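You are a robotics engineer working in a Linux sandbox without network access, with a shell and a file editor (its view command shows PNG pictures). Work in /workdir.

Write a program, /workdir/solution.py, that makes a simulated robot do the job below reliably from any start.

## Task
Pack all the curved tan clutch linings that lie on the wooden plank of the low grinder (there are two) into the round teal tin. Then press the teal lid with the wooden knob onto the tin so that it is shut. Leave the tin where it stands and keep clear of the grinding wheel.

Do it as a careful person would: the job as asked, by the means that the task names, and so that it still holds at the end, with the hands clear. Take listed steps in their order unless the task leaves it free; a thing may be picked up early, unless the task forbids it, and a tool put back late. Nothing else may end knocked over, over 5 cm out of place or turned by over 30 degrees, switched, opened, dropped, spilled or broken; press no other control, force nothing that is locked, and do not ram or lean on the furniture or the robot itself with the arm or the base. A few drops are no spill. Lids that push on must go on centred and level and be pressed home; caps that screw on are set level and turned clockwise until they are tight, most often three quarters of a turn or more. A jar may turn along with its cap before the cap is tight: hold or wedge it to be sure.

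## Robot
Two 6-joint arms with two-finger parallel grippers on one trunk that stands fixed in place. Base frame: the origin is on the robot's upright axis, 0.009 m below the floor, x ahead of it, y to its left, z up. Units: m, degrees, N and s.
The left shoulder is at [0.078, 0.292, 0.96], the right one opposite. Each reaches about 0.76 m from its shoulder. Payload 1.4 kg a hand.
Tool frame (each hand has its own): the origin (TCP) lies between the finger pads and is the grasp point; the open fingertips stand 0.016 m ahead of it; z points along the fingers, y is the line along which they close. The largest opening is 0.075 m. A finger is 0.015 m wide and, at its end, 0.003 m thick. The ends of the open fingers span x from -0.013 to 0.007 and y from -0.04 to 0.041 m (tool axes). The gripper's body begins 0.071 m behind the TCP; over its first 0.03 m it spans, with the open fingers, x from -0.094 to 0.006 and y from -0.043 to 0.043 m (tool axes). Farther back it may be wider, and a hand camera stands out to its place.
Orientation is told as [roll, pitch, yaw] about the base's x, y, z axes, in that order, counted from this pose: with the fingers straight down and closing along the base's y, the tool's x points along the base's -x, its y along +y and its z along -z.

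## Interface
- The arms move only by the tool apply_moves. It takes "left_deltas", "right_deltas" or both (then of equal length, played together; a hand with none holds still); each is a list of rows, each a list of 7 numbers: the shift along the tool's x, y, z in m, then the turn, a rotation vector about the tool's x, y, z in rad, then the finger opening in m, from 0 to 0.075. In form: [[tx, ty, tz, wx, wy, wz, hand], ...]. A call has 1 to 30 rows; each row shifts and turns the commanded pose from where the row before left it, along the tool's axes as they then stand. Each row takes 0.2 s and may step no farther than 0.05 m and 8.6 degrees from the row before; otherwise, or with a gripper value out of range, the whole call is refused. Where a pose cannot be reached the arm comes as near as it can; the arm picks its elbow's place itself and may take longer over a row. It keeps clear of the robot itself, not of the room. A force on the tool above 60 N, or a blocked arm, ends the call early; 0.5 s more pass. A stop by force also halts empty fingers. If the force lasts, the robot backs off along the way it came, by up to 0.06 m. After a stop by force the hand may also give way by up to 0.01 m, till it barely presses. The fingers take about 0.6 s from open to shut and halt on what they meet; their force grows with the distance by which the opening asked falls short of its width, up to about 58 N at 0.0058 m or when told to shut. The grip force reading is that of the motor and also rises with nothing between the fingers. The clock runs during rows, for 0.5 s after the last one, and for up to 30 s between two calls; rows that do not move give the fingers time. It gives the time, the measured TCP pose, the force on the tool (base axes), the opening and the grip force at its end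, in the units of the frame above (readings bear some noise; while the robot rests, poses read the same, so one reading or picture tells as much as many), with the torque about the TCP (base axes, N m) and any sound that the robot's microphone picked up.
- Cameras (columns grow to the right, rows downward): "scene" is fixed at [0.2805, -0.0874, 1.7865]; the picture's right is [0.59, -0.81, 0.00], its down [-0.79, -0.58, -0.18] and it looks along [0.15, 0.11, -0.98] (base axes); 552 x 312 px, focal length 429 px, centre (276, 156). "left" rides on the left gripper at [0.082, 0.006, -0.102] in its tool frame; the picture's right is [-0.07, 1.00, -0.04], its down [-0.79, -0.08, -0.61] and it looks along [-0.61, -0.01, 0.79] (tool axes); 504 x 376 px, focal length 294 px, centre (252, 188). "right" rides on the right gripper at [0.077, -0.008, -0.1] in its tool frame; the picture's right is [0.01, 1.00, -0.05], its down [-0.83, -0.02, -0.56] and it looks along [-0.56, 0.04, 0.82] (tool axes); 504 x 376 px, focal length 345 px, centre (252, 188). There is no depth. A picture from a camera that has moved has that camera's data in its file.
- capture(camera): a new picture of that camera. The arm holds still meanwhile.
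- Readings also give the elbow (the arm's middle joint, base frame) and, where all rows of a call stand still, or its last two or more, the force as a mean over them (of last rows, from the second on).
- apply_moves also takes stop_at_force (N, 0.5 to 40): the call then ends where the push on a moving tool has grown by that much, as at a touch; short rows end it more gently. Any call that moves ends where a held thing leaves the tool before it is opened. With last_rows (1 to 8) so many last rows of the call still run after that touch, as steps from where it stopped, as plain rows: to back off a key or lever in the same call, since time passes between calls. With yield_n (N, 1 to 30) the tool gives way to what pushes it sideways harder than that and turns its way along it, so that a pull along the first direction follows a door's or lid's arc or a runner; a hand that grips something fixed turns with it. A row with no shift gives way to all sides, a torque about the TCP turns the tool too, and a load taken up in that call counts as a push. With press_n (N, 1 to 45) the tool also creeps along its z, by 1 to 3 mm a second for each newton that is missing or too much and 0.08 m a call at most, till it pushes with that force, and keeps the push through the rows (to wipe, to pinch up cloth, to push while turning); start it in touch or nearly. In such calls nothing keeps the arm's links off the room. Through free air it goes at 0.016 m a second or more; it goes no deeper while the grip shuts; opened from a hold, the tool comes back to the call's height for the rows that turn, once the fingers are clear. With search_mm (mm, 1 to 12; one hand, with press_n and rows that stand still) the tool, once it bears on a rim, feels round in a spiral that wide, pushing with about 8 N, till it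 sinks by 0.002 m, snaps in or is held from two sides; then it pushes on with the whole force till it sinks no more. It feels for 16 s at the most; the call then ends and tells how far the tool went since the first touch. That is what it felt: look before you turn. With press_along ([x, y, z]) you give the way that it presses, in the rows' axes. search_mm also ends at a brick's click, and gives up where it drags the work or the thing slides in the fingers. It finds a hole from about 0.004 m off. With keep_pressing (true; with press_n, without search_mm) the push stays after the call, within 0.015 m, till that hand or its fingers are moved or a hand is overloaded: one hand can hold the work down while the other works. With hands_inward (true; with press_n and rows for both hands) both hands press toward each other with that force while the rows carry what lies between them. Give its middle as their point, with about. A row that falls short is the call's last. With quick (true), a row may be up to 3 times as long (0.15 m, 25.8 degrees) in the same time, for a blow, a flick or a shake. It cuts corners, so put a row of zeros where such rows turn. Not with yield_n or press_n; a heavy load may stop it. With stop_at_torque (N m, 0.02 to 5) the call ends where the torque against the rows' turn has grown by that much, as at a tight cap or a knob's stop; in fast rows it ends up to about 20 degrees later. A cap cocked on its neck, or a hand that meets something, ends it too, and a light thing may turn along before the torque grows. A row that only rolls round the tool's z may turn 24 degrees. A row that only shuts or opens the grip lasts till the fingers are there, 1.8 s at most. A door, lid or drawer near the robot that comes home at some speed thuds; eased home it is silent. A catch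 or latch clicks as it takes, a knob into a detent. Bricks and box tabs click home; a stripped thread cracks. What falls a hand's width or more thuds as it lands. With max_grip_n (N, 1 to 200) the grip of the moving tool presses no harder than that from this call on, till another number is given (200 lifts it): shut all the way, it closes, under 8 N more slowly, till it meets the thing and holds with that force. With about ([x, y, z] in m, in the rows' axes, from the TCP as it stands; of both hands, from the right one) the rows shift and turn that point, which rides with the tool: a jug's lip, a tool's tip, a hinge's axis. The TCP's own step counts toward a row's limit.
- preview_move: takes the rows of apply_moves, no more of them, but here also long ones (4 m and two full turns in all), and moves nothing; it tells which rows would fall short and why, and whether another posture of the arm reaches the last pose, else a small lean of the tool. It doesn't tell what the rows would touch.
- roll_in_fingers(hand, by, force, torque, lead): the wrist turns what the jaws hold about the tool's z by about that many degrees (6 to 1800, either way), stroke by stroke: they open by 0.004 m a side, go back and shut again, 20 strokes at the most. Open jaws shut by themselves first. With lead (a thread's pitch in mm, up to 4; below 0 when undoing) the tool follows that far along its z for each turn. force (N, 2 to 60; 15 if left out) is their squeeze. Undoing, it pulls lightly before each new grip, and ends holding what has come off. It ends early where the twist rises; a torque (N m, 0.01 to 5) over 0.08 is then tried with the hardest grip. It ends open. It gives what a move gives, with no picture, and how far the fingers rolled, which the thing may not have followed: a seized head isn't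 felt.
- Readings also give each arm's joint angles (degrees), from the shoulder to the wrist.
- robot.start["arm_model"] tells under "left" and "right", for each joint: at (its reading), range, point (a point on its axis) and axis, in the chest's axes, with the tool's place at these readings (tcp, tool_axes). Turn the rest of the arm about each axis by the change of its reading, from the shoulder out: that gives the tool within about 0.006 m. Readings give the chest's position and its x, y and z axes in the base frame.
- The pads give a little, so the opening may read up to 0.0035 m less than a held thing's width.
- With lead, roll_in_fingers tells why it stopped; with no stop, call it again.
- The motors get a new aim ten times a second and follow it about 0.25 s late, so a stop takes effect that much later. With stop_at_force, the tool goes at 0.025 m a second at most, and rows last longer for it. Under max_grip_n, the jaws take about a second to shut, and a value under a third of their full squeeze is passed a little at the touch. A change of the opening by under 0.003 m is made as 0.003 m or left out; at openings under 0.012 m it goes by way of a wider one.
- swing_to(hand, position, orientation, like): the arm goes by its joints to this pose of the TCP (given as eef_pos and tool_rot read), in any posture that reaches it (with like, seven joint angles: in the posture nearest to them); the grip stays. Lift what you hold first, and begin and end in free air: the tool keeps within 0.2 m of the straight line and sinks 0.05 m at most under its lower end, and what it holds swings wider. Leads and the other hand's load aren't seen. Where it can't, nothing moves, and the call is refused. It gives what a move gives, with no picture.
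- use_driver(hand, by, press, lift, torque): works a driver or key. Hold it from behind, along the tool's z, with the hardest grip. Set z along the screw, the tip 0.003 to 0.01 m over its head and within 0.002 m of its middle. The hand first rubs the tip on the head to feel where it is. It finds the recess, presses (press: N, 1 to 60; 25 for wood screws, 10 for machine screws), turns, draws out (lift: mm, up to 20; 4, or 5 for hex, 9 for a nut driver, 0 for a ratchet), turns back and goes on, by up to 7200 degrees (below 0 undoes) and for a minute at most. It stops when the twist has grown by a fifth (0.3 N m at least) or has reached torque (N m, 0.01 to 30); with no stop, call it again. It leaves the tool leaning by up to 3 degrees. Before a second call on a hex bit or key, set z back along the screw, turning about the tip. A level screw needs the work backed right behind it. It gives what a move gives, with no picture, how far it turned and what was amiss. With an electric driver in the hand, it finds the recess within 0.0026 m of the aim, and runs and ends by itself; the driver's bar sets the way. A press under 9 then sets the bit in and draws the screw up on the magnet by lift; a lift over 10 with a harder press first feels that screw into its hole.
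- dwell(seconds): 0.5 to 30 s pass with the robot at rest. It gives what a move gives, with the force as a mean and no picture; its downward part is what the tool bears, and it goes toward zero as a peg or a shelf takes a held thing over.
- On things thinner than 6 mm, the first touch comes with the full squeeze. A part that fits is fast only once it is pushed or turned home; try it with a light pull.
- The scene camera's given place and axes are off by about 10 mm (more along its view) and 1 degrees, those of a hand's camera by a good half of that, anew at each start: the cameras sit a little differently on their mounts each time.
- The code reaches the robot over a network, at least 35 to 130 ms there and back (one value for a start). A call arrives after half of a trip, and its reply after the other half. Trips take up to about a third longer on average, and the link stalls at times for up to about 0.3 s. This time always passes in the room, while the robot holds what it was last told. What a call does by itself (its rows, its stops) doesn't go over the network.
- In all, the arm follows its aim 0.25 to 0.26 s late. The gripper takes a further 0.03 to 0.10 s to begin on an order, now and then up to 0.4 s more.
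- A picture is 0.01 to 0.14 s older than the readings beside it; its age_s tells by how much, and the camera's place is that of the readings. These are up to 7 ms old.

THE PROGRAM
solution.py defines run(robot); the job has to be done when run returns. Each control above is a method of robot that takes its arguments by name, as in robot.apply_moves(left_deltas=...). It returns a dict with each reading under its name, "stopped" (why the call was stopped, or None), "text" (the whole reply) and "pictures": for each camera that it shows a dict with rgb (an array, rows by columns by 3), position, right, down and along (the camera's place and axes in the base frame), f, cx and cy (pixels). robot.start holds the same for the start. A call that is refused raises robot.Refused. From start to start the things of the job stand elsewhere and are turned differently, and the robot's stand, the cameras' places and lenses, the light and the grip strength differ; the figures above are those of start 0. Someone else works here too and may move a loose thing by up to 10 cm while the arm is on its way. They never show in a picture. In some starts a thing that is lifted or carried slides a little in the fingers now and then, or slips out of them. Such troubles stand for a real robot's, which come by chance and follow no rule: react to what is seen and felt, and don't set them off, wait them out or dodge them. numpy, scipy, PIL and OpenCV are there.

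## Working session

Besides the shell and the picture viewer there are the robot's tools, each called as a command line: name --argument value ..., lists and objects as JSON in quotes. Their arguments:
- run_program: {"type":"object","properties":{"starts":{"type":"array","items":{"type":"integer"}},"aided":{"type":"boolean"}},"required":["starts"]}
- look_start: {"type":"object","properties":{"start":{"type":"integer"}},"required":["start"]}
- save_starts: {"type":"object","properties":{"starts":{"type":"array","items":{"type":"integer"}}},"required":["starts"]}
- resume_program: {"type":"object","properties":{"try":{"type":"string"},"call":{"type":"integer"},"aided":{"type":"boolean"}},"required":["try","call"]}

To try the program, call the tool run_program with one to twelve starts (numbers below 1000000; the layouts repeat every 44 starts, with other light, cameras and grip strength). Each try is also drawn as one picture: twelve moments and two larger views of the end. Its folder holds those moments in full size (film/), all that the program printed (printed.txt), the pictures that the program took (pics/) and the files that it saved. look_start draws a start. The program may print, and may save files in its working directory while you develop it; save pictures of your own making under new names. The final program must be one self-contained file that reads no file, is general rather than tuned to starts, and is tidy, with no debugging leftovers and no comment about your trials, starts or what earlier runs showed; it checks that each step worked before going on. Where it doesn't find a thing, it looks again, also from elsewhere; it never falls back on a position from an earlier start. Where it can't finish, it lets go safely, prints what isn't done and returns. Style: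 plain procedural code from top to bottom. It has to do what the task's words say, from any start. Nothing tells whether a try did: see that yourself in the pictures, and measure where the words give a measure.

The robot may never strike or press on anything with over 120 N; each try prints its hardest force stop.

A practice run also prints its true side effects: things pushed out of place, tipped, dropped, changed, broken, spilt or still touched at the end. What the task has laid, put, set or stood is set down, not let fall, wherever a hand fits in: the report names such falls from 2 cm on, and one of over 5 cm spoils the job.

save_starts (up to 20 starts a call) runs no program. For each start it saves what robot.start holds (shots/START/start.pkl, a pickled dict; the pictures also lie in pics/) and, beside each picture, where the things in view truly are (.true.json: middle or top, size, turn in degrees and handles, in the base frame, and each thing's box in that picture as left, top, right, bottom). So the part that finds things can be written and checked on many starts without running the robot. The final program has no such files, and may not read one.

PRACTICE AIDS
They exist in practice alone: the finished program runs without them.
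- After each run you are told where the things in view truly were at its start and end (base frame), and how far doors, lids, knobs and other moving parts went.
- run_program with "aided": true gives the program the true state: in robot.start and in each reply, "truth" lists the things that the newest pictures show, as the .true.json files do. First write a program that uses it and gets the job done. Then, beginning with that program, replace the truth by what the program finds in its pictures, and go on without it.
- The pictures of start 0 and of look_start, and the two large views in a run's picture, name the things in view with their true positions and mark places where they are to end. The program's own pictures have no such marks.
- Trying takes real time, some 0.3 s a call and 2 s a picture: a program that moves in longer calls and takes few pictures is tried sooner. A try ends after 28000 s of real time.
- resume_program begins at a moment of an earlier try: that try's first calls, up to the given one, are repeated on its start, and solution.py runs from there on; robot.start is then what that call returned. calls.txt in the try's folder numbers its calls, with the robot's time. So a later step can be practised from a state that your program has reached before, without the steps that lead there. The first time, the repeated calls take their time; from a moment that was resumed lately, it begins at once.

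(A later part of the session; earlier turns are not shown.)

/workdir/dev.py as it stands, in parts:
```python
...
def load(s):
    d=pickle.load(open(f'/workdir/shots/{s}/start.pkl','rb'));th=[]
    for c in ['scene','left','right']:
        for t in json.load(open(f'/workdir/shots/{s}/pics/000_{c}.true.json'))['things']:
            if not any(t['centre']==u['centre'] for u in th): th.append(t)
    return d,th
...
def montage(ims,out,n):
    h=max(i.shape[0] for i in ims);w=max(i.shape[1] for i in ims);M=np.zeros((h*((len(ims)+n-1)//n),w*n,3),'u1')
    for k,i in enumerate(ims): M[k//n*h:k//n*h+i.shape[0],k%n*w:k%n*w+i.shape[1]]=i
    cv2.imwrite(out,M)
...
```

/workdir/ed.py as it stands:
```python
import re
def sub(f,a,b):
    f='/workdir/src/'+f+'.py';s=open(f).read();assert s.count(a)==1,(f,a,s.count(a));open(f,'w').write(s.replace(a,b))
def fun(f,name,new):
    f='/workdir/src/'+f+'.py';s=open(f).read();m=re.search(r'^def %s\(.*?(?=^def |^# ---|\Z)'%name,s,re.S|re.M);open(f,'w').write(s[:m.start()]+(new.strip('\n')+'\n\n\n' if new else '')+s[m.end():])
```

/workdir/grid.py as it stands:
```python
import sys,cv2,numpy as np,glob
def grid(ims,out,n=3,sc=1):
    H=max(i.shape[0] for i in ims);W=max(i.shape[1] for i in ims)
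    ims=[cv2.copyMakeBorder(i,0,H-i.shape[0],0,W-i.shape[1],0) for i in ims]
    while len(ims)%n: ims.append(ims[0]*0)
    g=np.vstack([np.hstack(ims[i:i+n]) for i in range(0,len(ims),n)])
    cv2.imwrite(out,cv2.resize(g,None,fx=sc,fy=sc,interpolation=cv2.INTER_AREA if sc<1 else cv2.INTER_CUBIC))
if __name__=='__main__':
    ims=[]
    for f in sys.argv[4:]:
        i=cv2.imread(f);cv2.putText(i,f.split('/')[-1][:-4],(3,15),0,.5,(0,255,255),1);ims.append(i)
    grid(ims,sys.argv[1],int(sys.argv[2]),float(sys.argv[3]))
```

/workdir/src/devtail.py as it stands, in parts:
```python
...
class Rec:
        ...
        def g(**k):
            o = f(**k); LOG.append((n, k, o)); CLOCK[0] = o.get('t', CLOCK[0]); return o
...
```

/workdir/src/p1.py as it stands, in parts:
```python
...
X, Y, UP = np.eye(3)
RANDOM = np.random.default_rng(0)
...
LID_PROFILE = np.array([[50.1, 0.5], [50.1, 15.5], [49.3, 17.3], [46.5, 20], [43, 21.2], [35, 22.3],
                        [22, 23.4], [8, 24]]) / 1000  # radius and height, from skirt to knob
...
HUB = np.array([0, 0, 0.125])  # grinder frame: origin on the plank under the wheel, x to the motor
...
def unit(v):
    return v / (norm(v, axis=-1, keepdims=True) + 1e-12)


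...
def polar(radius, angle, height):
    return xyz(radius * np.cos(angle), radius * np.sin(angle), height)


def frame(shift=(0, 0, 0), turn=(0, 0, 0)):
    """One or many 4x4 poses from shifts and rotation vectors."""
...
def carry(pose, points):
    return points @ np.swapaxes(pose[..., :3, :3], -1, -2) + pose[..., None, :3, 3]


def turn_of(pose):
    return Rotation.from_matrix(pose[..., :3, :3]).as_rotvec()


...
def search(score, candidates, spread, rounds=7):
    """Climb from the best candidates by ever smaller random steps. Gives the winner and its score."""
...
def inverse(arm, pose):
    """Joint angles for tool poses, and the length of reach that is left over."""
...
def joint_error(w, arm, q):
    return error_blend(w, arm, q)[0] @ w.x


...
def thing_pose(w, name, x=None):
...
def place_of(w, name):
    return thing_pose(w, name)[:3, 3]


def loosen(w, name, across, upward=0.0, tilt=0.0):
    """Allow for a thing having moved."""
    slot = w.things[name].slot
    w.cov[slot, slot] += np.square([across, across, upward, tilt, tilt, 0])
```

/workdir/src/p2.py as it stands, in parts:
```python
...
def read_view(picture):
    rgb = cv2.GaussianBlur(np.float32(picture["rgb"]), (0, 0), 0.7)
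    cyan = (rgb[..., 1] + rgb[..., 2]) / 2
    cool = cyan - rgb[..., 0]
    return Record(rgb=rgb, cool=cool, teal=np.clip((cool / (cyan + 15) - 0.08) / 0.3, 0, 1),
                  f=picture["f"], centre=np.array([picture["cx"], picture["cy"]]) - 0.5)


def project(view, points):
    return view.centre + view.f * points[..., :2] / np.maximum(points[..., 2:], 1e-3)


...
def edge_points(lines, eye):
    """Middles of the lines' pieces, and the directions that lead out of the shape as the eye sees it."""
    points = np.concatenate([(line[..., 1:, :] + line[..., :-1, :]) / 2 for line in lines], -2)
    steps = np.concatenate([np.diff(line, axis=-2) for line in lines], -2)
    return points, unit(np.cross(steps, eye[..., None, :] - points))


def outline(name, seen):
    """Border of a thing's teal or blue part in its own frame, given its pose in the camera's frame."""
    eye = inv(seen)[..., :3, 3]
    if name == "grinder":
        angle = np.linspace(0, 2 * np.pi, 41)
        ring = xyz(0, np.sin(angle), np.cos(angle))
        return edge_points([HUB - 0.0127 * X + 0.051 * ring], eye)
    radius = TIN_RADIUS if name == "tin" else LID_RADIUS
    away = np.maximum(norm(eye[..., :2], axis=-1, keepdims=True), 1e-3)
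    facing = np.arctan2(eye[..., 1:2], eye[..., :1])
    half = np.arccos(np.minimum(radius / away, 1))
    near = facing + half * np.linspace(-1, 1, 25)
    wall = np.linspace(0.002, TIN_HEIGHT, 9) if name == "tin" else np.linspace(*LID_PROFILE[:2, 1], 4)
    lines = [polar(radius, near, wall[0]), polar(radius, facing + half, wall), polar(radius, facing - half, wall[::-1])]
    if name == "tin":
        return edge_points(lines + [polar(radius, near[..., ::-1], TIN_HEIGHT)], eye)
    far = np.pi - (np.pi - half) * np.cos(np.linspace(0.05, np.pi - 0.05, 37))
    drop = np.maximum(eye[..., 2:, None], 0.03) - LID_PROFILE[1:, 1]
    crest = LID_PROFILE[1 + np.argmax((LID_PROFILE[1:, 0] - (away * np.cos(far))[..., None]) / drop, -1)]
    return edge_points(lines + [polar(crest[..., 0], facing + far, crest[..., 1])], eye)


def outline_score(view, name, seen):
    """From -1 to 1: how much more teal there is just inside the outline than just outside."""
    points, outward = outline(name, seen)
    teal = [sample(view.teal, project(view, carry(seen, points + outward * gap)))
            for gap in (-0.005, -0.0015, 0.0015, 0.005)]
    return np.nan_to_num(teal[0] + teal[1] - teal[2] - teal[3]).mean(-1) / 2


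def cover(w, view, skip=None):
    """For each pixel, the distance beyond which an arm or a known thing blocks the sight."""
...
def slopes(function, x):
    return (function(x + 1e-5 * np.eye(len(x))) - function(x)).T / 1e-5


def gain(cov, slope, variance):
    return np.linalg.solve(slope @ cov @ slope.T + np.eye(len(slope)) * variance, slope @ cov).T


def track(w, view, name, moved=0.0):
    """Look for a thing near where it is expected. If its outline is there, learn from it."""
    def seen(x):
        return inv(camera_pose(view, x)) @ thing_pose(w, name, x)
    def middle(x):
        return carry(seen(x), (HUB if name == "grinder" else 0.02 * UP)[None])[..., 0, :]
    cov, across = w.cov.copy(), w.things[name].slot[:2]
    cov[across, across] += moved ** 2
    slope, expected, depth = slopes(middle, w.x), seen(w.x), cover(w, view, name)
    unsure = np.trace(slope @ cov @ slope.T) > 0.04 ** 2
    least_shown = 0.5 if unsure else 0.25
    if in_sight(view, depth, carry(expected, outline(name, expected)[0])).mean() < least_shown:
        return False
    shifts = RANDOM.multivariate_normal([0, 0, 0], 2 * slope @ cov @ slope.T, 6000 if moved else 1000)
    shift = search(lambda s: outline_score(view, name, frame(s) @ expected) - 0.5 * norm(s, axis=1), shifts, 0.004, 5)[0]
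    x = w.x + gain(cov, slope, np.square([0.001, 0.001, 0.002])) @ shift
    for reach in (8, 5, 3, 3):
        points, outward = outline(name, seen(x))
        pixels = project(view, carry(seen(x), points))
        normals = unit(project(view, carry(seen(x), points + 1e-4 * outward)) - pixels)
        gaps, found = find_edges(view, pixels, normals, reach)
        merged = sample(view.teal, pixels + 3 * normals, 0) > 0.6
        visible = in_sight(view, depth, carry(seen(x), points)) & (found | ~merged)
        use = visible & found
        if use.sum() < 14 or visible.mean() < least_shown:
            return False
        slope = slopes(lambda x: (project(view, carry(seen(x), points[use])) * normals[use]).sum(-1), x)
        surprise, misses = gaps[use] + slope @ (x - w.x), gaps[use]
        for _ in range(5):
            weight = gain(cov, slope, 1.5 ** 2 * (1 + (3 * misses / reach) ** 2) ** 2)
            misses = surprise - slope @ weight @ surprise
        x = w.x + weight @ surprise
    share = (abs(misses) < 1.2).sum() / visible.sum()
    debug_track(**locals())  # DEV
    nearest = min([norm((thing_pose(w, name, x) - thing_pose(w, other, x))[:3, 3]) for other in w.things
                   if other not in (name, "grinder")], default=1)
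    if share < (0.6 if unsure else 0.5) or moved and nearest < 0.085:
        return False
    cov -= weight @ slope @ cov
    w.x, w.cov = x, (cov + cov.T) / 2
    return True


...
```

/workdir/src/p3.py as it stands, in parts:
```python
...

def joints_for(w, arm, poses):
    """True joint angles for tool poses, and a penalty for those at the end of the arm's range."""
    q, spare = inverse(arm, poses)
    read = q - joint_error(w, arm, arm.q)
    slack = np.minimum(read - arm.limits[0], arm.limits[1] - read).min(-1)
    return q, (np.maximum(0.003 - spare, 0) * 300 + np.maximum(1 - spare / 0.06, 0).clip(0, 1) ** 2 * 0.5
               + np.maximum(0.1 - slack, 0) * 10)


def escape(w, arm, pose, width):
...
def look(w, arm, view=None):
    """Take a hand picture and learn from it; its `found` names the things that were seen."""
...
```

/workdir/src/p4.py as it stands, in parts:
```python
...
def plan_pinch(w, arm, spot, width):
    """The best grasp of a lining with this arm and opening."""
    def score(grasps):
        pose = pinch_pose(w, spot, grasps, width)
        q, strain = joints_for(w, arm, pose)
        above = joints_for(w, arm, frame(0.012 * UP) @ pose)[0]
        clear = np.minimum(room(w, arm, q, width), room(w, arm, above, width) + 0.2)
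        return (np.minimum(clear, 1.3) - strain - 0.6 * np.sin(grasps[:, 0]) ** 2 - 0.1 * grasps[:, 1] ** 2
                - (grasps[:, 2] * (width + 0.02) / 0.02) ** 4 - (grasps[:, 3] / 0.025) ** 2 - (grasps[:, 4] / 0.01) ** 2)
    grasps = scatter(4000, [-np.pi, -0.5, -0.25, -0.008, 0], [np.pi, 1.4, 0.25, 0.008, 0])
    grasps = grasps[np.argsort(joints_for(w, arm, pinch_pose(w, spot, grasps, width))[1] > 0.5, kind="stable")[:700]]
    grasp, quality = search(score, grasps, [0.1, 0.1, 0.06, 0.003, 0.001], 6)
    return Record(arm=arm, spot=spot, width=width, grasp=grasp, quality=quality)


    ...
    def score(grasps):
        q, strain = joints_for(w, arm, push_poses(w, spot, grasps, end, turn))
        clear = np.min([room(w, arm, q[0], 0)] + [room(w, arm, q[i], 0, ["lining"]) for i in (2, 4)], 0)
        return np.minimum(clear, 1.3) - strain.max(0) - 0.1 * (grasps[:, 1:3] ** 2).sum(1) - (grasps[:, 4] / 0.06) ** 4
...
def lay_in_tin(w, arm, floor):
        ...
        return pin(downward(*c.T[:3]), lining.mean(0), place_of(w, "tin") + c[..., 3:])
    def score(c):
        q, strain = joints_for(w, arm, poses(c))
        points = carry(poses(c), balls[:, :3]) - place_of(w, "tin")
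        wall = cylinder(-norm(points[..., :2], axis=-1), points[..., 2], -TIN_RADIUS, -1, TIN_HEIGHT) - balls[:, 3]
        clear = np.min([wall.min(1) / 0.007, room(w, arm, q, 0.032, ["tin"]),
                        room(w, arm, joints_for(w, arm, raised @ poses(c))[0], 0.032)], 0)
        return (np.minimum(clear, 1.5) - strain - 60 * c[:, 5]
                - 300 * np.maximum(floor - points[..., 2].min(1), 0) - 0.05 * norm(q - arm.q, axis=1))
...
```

View /workdir/view/a.jpg

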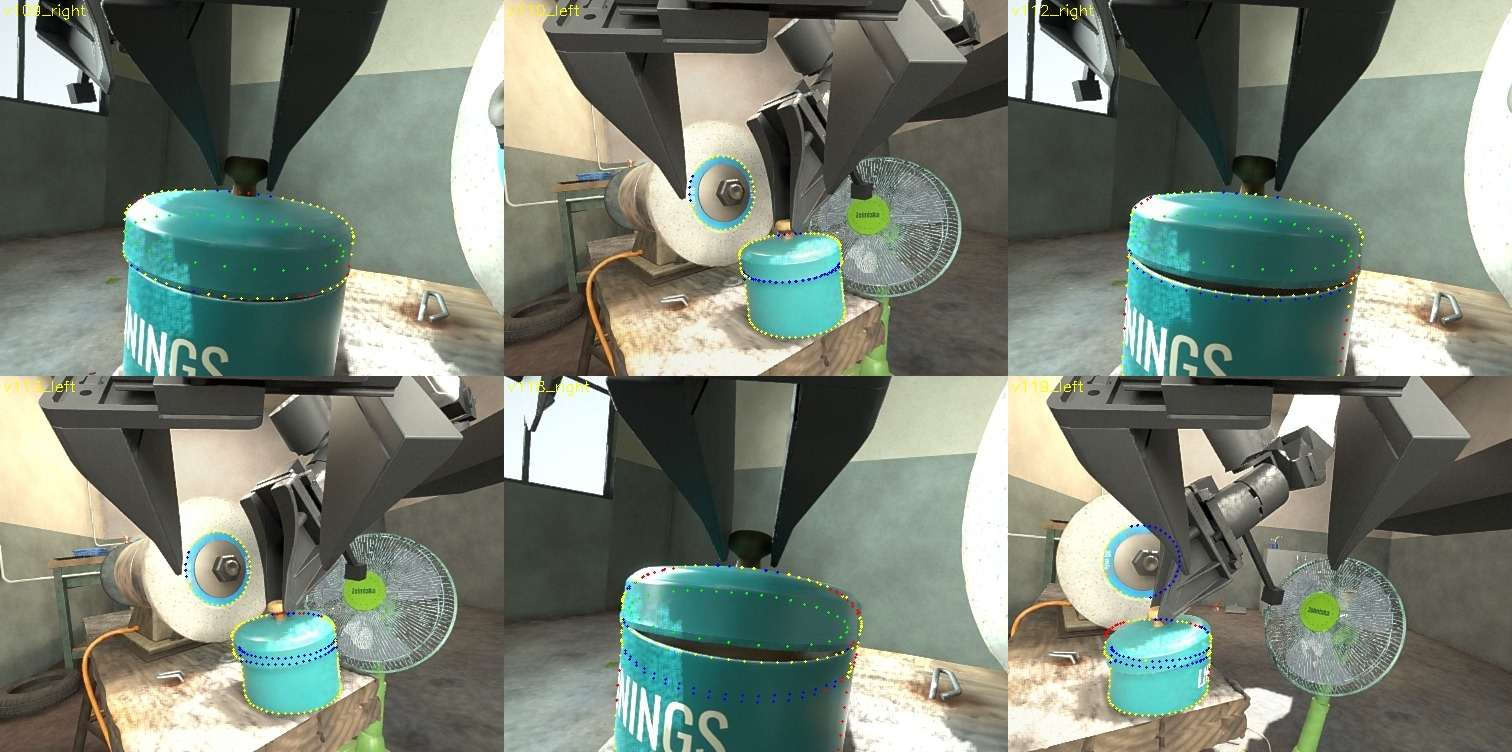

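```bash
cd /workdir; cat > e_.py <<'E'
from ed import *
fun('p3','joints_for','''
def joints_for(w, arm, poses):
    """True joint angles for tool poses, and a penalty for those near the end of the arm's range."""
    q, spare = inverse(arm, poses)
    read = q - joint_error(w, arm, arm.q)
    slack = np.minimum(read - arm.limits[0], arm.limits[1] - read).min(-1)
    stretch = np.interp(spare, [-1, 0.003, 0.02, 0.06], [300, 0.8, 0.3, 0])
    return q, stretch + np.maximum(0.1 - slack, 0) * 10
''')
s=open('src/p4.py').read().replace('[1] > 0.5, kind','[1] > 1, kind');open('src/p4.py','w').write(s)
sub('p2','''    def middle(x):
        return carry(seen(x), (HUB if name == "grinder" else 0.02 * UP)[None])[..., 0, :]
''','''    def deviation(x):
        step = inv(expected) @ seen(x)
        return np.concatenate([step[..., :3, 3], turn_of(step)], -1)
''')
sub('p2','''    slope, expected, depth = slopes(middle, w.x), seen(w.x), cover(w, view, name)
    unsure = np.trace(slope @ cov @ slope.T) > 0.04 ** 2
''','''    expected, depth = seen(w.x), cover(w, view, name)
    slope = slopes(deviation, w.x)
    doubt = slope @ cov @ slope.T
    unsure = np.trace(doubt[:3, :3]) > 0.04 ** 2
''')
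sub('p2','''    shifts = RANDOM.multivariate_normal([0, 0, 0], 2 * slope @ cov @ slope.T, 6000 if moved else 1000)
    shift = search(lambda s: outline_score(view, name, frame(s) @ expected) - 0.5 * norm(s, axis=1), shifts, 0.004, 5)[0]
    x = w.x + gain(cov, slope, np.square([0.001, 0.001, 0.002])) @ shift
''','''    options = RANDOM.multivariate_normal(np.zeros(6), 2 * doubt, 6000 if moved else 1000)
    best = search(score, options, np.minimum(np.diag(doubt) ** 0.5, [0.004] * 3 + [0.04] * 3), 5)[0]
    x = w.x + gain(cov, slope, np.square([0.001] * 3 + [0.02] * 3)) @ best
''')
sub('p2','''    cov, across = w.cov.copy()''','''    def score(c):
        return (outline_score(view, name, expected @ frame(c[:, :3], c[:, 3:]))
                - 0.01 * norm(c / np.sqrt(np.diag(doubt) + 1e-8), axis=1))
    cov, across = w.cov.copy()''')
E
python3 e_.py
cat > t25.py <<'E'
# offline tracker test on snapshots: t25.py run calls...
from dev import *
TR=[]
def debug_track(**k): TR.append(k)
import dev; dev.debug_track=debug_track
def overlay(w,view,pic):
    im=np.ascontiguousarray(pic['rgb'][...,::-1]);t=''
    for r in TR:
        t+=f" {r['name']}:{r['share']:.2f}/{r['visible'].sum()}/{np.median(abs(r['misses'])):.2f}"
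        for q,vis,u in zip(r['pixels'],r['visible'],r['use']):
            if abs(q).max()<2000: cv2.circle(im,tuple((q*4).round().astype(int).tolist()),4,(0,255,255) if u else (0,0,255) if vis else (255,0,0),-1,8,2)
    TR.clear();return im[::-1,::-1],t
if __name__=='__main__':
  S=pickle.load(open('snaps/'+sys.argv[1]+'.pkl','rb'));ims=[]
  w=pickle.loads(S[int(sys.argv[2])][0])
  for k,c in enumerate(map(int,sys.argv[2:])):
    w2,h,pic=S[c];w2=pickle.loads(w2)
    for a,b in zip(w.arms,w2.arms): a.q=b.q
    if k%2==0: loosen(w,'lid',.002,.003,.08)
    v=look(w,w.arms[h=='right'],read_view(pic));im,t=overlay(w,v,pic);ims.append(im)
    l=thing_pose(w,'lid');print(c,h,t,((l[:3,3]-place_of(w,'tin'))*1000-50*UP).round(1),np.degrees(l[:2,2]).round(1))
  montage(ims,'view/a.jpg',3)
E
OMP_NUM_THREADS=1 python3 t25.py 016_start22 112 113 115 116 118 119
```

```text
112 right  tin:0.53/40/0.74 lid:0.68/60/0.55 [ 3.1  1.8 -1.9] [3.3 2.3]
113 left  grinder:1.00/35/0.21 tin:0.92/36/0.20 lid:0.82/44/0.48 [ 2.9  1.7 -2. ] [3.5 2.4]
115 right  tin:0.51/39/0.45 lid:0.57/54/0.72 [ 2.8  1.6 -3. ] [5.9 3.3]
116 left  grinder:1.00/35/0.19 tin:0.89/38/0.21 lid:0.55/44/0.81 [ 2.7  1.6 -3.1] [6.  3.4]
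118 right  tin:0.66/38/0.61 lid:0.60/53/0.53 [ 2.1  0.9 -2.9] [6.4 3.4]
119 left  grinder:1.00/18/0.19 tin:0.92/37/0.23 lid:0.55/42/0.74 [ 2.3  0.9 -3. ] [6.4 3.4]
```

View /workdir/view/a.jpg

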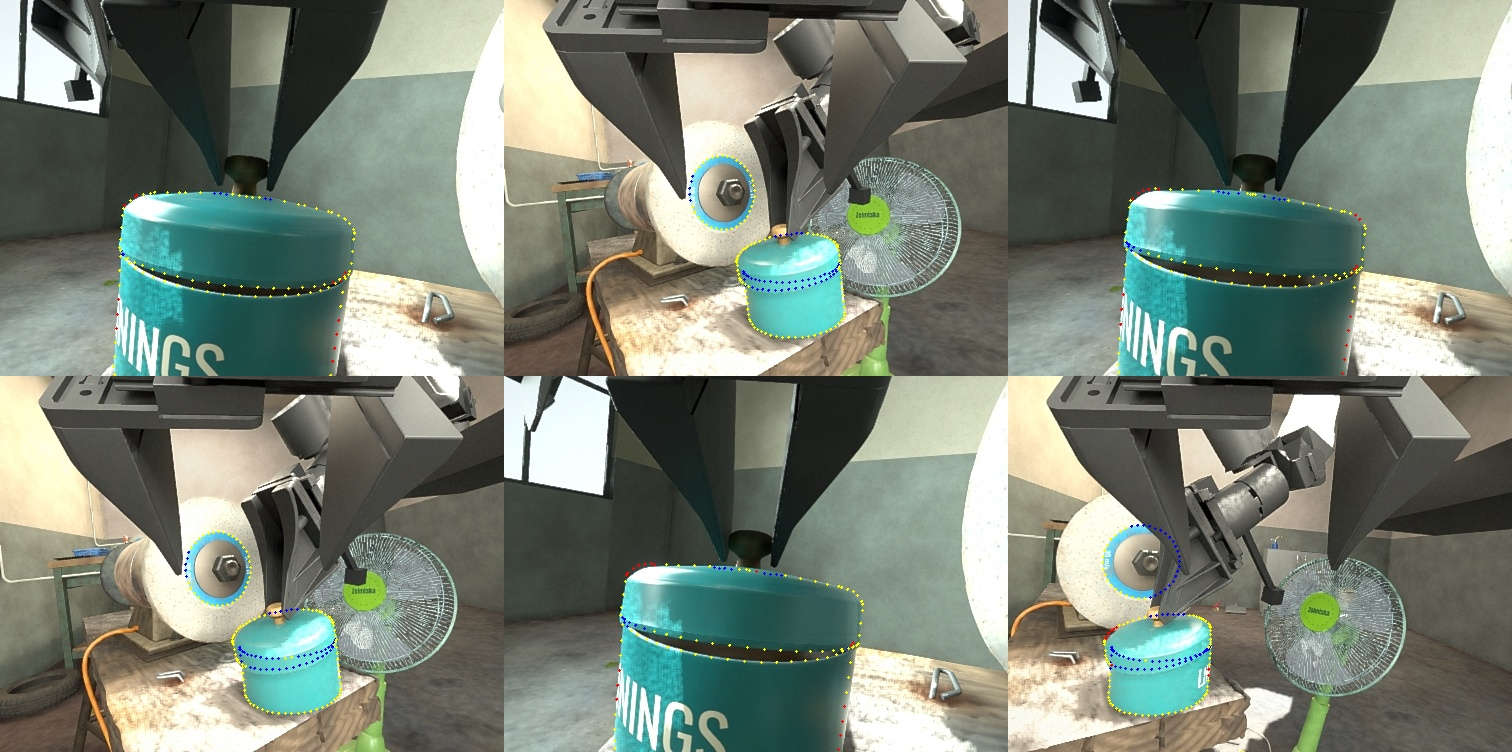

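```bash
cd /workdir; cat > e_.py <<'E'
from ed import *
sub('p2','''    far = np.pi - (np.pi - half) * np.cos(np.linspace(0.05, np.pi - 0.05, 37))
    drop = np.maximum(eye[..., 2:, None], 0.03) - LID_PROFILE[1:, 1]
    crest = LID_PROFILE[1 + np.argmax((LID_PROFILE[1:, 0] - (away * np.cos(far))[..., None]) / drop, -1)]
    return edge_points(lines + [polar(crest[..., 0], facing + far, crest[..., 1])], eye)
''','''    sweep, rise = np.linspace(0.05, np.pi - 0.05, 37), eye[..., 2:] - LID_PROFILE[2, 1]
    side = np.cos(sweep) * (np.maximum(rise, 0) + 0.12 * away)
    back, up = np.sin(sweep) * rise, np.sin(sweep) * away
    back = back - np.hypot(back, side) * np.cos(half)
    crest = LID_PROFILE[np.argmax(np.stack([np.hypot(back, side), up], -1) @ LID_PROFILE.T, -1)]
    return edge_points(lines + [polar(crest[..., 0], facing + np.arctan2(side, -back), crest[..., 1])], eye)
''')
E
cat > t26.py <<'E'
from dev import *
# error of the lid outline against the convex hull of the projected solid
P=polar(LID_PROFILE[:,0],np.linspace(0,2*np.pi,720)[:,None],LID_PROFILE[:,1]).reshape(-1,3)
for d in (.15,.25,1.2):
  o=[]
  for el in (3,8,13,20,30,45,60,75,88):
    e=np.radians(el);eye=np.array([d*np.cos(e),0,.015+d*np.sin(e)]);z=unit(.015*UP-eye);x=np.array([0,1.,0]);C=np.eye(4);C[:3,:4]=np.c_[x,np.cross(z,x),z,eye]
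    v=Record(f=d*1000,centre=np.zeros(2));H=cv2.convexHull(np.float32(project(v,carry(inv(C),P))))
    p=project(v,carry(inv(C),outline('lid',inv(C))[0]))[30:];g=np.array([cv2.pointPolygonTest(H,tuple(map(float,q)),True) for q in p]);s=norm(np.diff(p,axis=0),axis=1)
    o.append('%d:%.2f/%.2f(%.1f-%.0f)'%(el,g.mean(),g.max(),s.min(),s.max()))
  print(d,*o)
E
python3 t26.py; python3 e_.py; python3 t26.py
```

```text
0.15 3:0.20/0.46(1.2-7) 8:0.01/0.03(0.2-6) 13:0.02/0.04(0.3-5) 20:0.03/0.06(0.4-6) 30:0.04/0.09(0.7-6) 45:0.07/0.13(1.0-7) 60:0.10/0.15(1.3-8) 75:0.22/0.36(2.0-12) 88:0.23/0.43(1.8-13)
0.25 3:0.00/0.03(0.7-11) 8:0.01/0.02(0.1-6) 13:0.02/0.03(0.2-6) 20:0.03/0.05(0.4-6) 30:0.04/0.06(0.5-6) 45:0.06/0.10(0.8-7) 60:0.08/0.12(1.0-8) 75:0.13/0.23(1.4-10) 88:0.23/0.43(1.8-13)
1.2 3:0.00/0.01(0.7-7) 8:0.01/0.03(0.1-6) 13:0.02/0.04(0.2-6) 20:0.03/0.04(0.3-6) 30:0.04/0.06(0.5-6) 45:0.05/0.08(0.7-7) 60:0.06/0.10(0.8-7) 75:0.07/0.13(1.0-7) 88:0.23/0.44(1.8-13)
0.15 3:0.05/0.16(0.1-8) 8:0.02/0.07(0.5-7) 13:0.02/0.03(1.0-7) 20:0.03/0.06(1.3-6) 30:0.04/0.13(1.8-6) 45:0.08/0.27(2.6-7) 60:0.22/0.82(2.8-11) 75:1.85/31.18(2.1-45) 88:1.37/28.55(2.1-52)
0.25 3:0.02/0.11(0.1-7) 8:0.01/0.02(0.5-6) 13:0.02/0.02(1.0-6) 20:0.03/0.05(1.3-5) 30:0.03/0.07(1.8-5) 45:0.05/0.09(2.6-5) 60:0.07/0.10(3.2-7) 75:0.30/2.09(2.7-17) 88:1.38/28.76(2.1-51)
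1.2 3:0.00/0.01(0.1-7) 8:0.01/0.02(0.6-7) 13:0.02/0.02(1.1-6) 20:0.02/0.04(1.3-5) 30:0.03/0.05(1.8-5) 45:0.04/0.05(2.7-5) 60:0.04/0.05(3.4-5) 75:0.05/0.06(3.9-5) 88:1.40/28.99(2.1-50)
```

```bash
cd /workdir; python3 - <<'E'
import re
old=open('src_old2/p2.py').read();m=re.search(r'^def outline\(.*?(?=^def )',old,re.S|re.M).group(0)
from ed import *
fun('p2','outline',m)
import cv2
a=cv2.imread('view/a.jpg');import numpy as np
A=cv2.resize(a[510:750,600:880],None,fx=3,fy=3,interpolation=2);B=cv2.resize(a[595:715,1090:1225],None,fx=6,fy=6,interpolation=2)
cv2.imwrite('view/b.jpg',np.hstack([A,B]))
E
```

```text
(no output)
```

View /workdir/view/b.jpg

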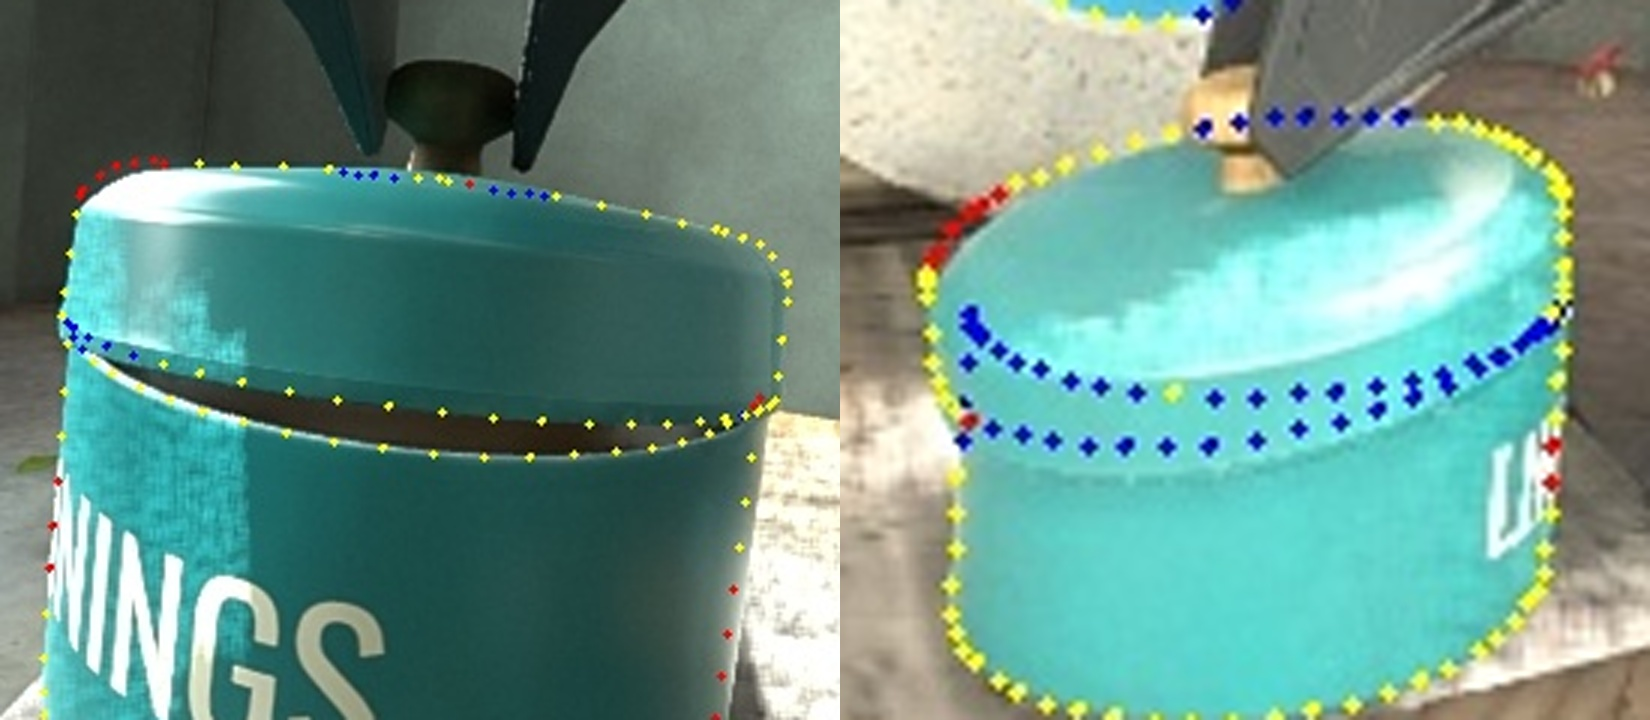

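```bash
cd /workdir; cat > t27.py <<'E'
# re-run looks on snapshots, list low shares
from t25 import *
ims=[];A={}
for f in sys.argv[2:]:
  S=pickle.load(open(f,'rb'))
  for c,(w,h,pic) in S.items():
    w=pickle.loads(w);v=look(w,w.arms[h=='right'],read_view(pic))
    for r in TR: A.setdefault(r['name'],[]).append(r['share'])
    low=any(r['share']<float(sys.argv[1]) for r in TR);im,t=overlay(w,v,pic)
    if low: print(f[6:-4],c,h,sorted(v.found),t);ims.append(im)
for n in A: print(n,np.percentile(A[n],[0,5,25,50,75]).round(2))
if ims: montage(ims[:12],'view/a.jpg',4)
E
OMP_NUM_THREADS=1 python3 t27.py 0.56 snaps/*.pkl
```

```text
010_start3 11 right ['lid']  lid:0.85/66/0.20 tin:0.58/64/0.20 grinder:0.30/40/0.44
010_start7 50 right ['grinder', 'lid']  grinder:0.79/19/0.19 tin:0.04/45/4.39 lid:0.74/50/0.20 tin:0.82/49/0.24
016_start0 26 right ['lid', 'tin']  tin:0.56/43/0.24 lid:0.74/27/0.30
016_start0 32 right ['lid']  tin:0.48/44/0.39 lid:0.93/30/0.21 tin:0.48/44/0.39
016_start0 34 right ['grinder', 'lid', 'tin']  grinder:0.55/40/0.19 tin:0.64/64/0.20 lid:0.78/45/0.33
016_start0 36 right ['lid', 'tin']  grinder:0.41/32/0.21 tin:0.70/64/0.19 lid:0.97/32/0.18 grinder:0.44/32/0.19
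016_start0 48 right ['tin']  tin:0.56/63/0.41
016_start0 51 right ['lid', 'tin']  tin:0.55/31/0.36 lid:0.77/30/0.29
016_start0 53 right ['lid']  lid:0.53/30/0.35
016_start0 58 right []  lid:0.28/46/0.26 lid:0.31/45/0.47
016_start0 86 right ['lid', 'tin']  tin:0.56/43/0.18 lid:0.61/46/0.18
016_start0 97 right ['lid', 'tin']  tin:0.52/50/0.26 lid:0.57/56/0.17
016_start22 7 left ['lid', 'tin']  lid:1.00/66/0.19 tin:0.77/64/0.20 grinder:0.38/40/0.30
016_start22 34 right ['lid', 'tin']  grinder:0.35/40/0.24 tin:0.80/64/0.23 lid:0.68/47/0.25 grinder:0.35/40/0.37
016_start22 46 right ['tin']  tin:0.55/29/0.24
016_start22 64 right ['lid', 'tin']  tin:0.53/64/0.21 lid:0.87/52/0.21
016_start22 69 right ['tin']  tin:0.49/63/0.38 lid:0.29/49/1.02 lid:0.56/48/0.21 tin:0.66/64/0.27
016_start22 100 right ['lid']  tin:0.49/39/0.37 lid:0.87/60/0.23
016_start22 107 left ['lid']  tin:0.29/38/1.61 lid:0.98/45/0.22 tin:0.92/37/0.19
016_start22 112 right ['tin']  tin:0.53/40/0.70 lid:0.44/61/1.14 lid:0.38/61/1.26
016_start22 113 left ['grinder', 'tin']  grinder:1.00/35/0.22 tin:0.89/35/0.20 lid:0.30/43/1.54 lid:0.30/43/1.53
016_start22 115 right ['tin']  tin:0.56/39/0.38 lid:0.38/42/0.47 lid:0.41/41/0.32
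016_start22 116 left ['grinder', 'tin']  grinder:1.00/35/0.21 tin:0.90/39/0.21 lid:0.25/36/1.34 lid:0.26/35/1.45
016_start22 118 right ['tin']  tin:0.63/38/0.47 lid:0.48/50/0.65 lid:0.48/50/0.65
016_start22 119 left ['grinder', 'tin']  grinder:1.00/18/0.21 tin:0.89/38/0.19 lid:0.45/40/0.98 lid:0.45/40/0.70
016_start7 37 right ['lid', 'tin']  tin:0.55/40/0.40 lid:0.81/36/0.38
016_start7 39 right ['grinder', 'lid', 'tin']  grinder:0.53/40/0.14 tin:0.70/64/0.23 lid:0.67/30/0.21
016_start7 50 right ['tin']  tin:0.53/38/0.27
016_start7 54 right ['lid', 'tin']  tin:0.54/35/0.59 lid:0.92/24/0.23
016_start7 61 right ['lid', 'tin']  tin:0.50/36/0.48 lid:0.79/24/0.20
016_start7 63 right ['lid']  lid:0.55/29/0.50
lid [0.25 0.31 0.72 0.86 0.93]
tin [0.04 0.5  0.63 0.75 0.85]
grinder [0.3  0.37 0.76 0.86 0.98]
```

View /workdir/view/a.jpg

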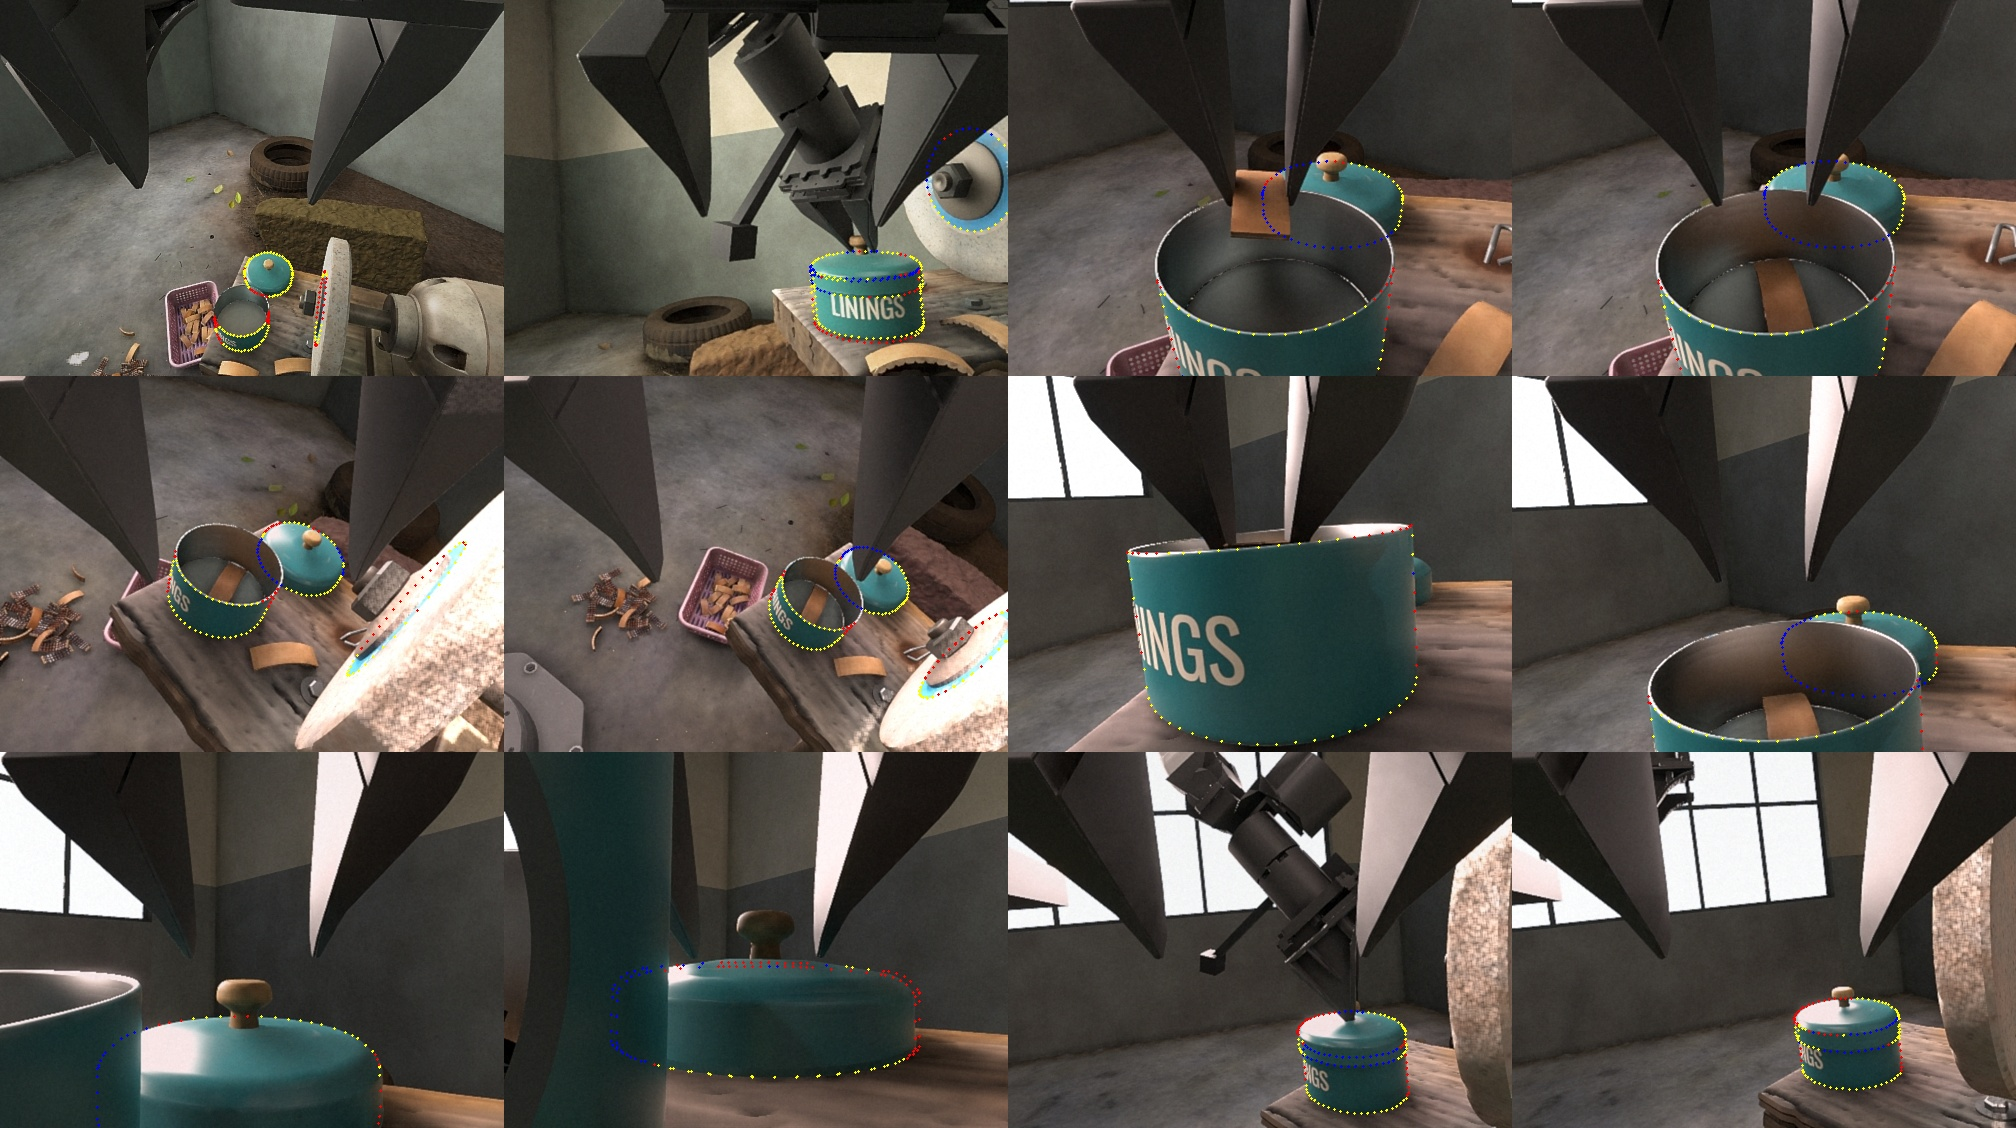

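```bash
cd /workdir; python3 - <<'E'
from ed import *
sub('p2',"share = (abs(misses) < 1.2).sum() / visible.sum()","share = np.where(abs(misses) < 1.2, 1, -0.5).sum() / visible.sum()")
sub('p2',"if share < (0.6 if unsure else 0.5) or","if share < (0.48 if unsure else 0.33) or")
E
OMP_NUM_THREADS=1 python3 t27.py 0.42 snaps/*.pkl
```

```text
010_start3 11 right ['lid', 'tin']  lid:0.84/66/0.20 tin:0.57/64/0.20 grinder:0.29/40/0.42
010_start7 50 right ['grinder', 'lid']  grinder:0.76/19/0.19 tin:-0.27/46/4.63 lid:0.69/50/0.26 tin:0.76/49/0.22
016_start0 7 left ['lid', 'tin']  lid:0.98/66/0.18 tin:0.65/64/0.19 grinder:0.42/37/0.39
016_start0 58 right []  lid:0.27/46/0.22 lid:0.48/45/0.26
016_start22 34 right ['grinder', 'lid', 'tin']  grinder:0.30/40/0.24 tin:0.77/64/0.25 lid:0.69/47/0.29 grinder:0.34/40/0.33
016_start22 69 right ['tin']  tin:0.44/63/0.37 lid:-0.32/34/5.24
016_start22 100 right ['lid', 'tin']  tin:0.41/39/0.32 lid:0.84/60/0.21
016_start22 107 left ['lid']  tin:0.05/38/1.59 lid:0.97/45/0.21 tin:0.91/37/0.16
016_start22 112 right ['tin']  tin:0.41/40/0.65 lid:0.28/61/1.09 lid:0.16/61/1.21
016_start22 113 left ['grinder', 'tin']  grinder:1.00/35/0.26 tin:0.87/35/0.22 lid:0.05/43/1.50 lid:0.08/43/1.44
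016_start22 115 right ['tin']  tin:0.49/39/0.40 lid:0.30/43/0.40 lid:0.26/42/0.48
016_start22 116 left ['grinder', 'tin']  grinder:1.00/35/0.20 tin:0.88/39/0.20 lid:0.13/35/1.40 lid:0.08/36/1.51
016_start22 118 right ['lid', 'tin']  tin:0.62/38/0.41 lid:0.37/47/0.61
016_start22 119 left ['grinder', 'lid', 'tin']  grinder:1.00/18/0.22 tin:0.91/38/0.21 lid:0.40/40/0.82
lid [-0.32  0.24  0.7   0.84  0.93]
tin [-0.27  0.44  0.61  0.72  0.81]
grinder [0.29 0.41 0.76 0.87 0.98]
```

```bash
cd /workdir; grep "^\[6[3-9]\|^\[70" runs/016_start22/dbg.txt | cut -c1-200; python3 grid.py view/a.jpg 3 1 runs/016_start22/v06{4,9}_*.jpg runs/016_start22/v074*.jpg
```

```text
[64 t=140] look right ['lid', 'tin'] hand shift [-3.6  3.9 -1.7] tin:0.53/64/0.19 lid:0.87/52/0.20
[64 t=140]   glide [ 7.3  0.6 -0.5] 1.0
[65 t=141]   glide [0.8 2.5 1.4] 0.4
[66 t=142]   glide [-0.9  1.2  2.9] 0.3
[67 t=143]   glide [-1.2 -1.3  1.1] 0.2
[67 t=143]   glide [ -1.2  -1.3 -49.9] 0.2
[68 t=145]   glide [-0.1 -0.1 -2.1] 0.4
[69 t=145] look right ['tin'] hand shift [-13.7   6.   -8.5] tin:0.51/63/0.33 lid:0.06/33/5.39
[70 t=147]   glide [11.8 -6.2 54.4] 1.3
```

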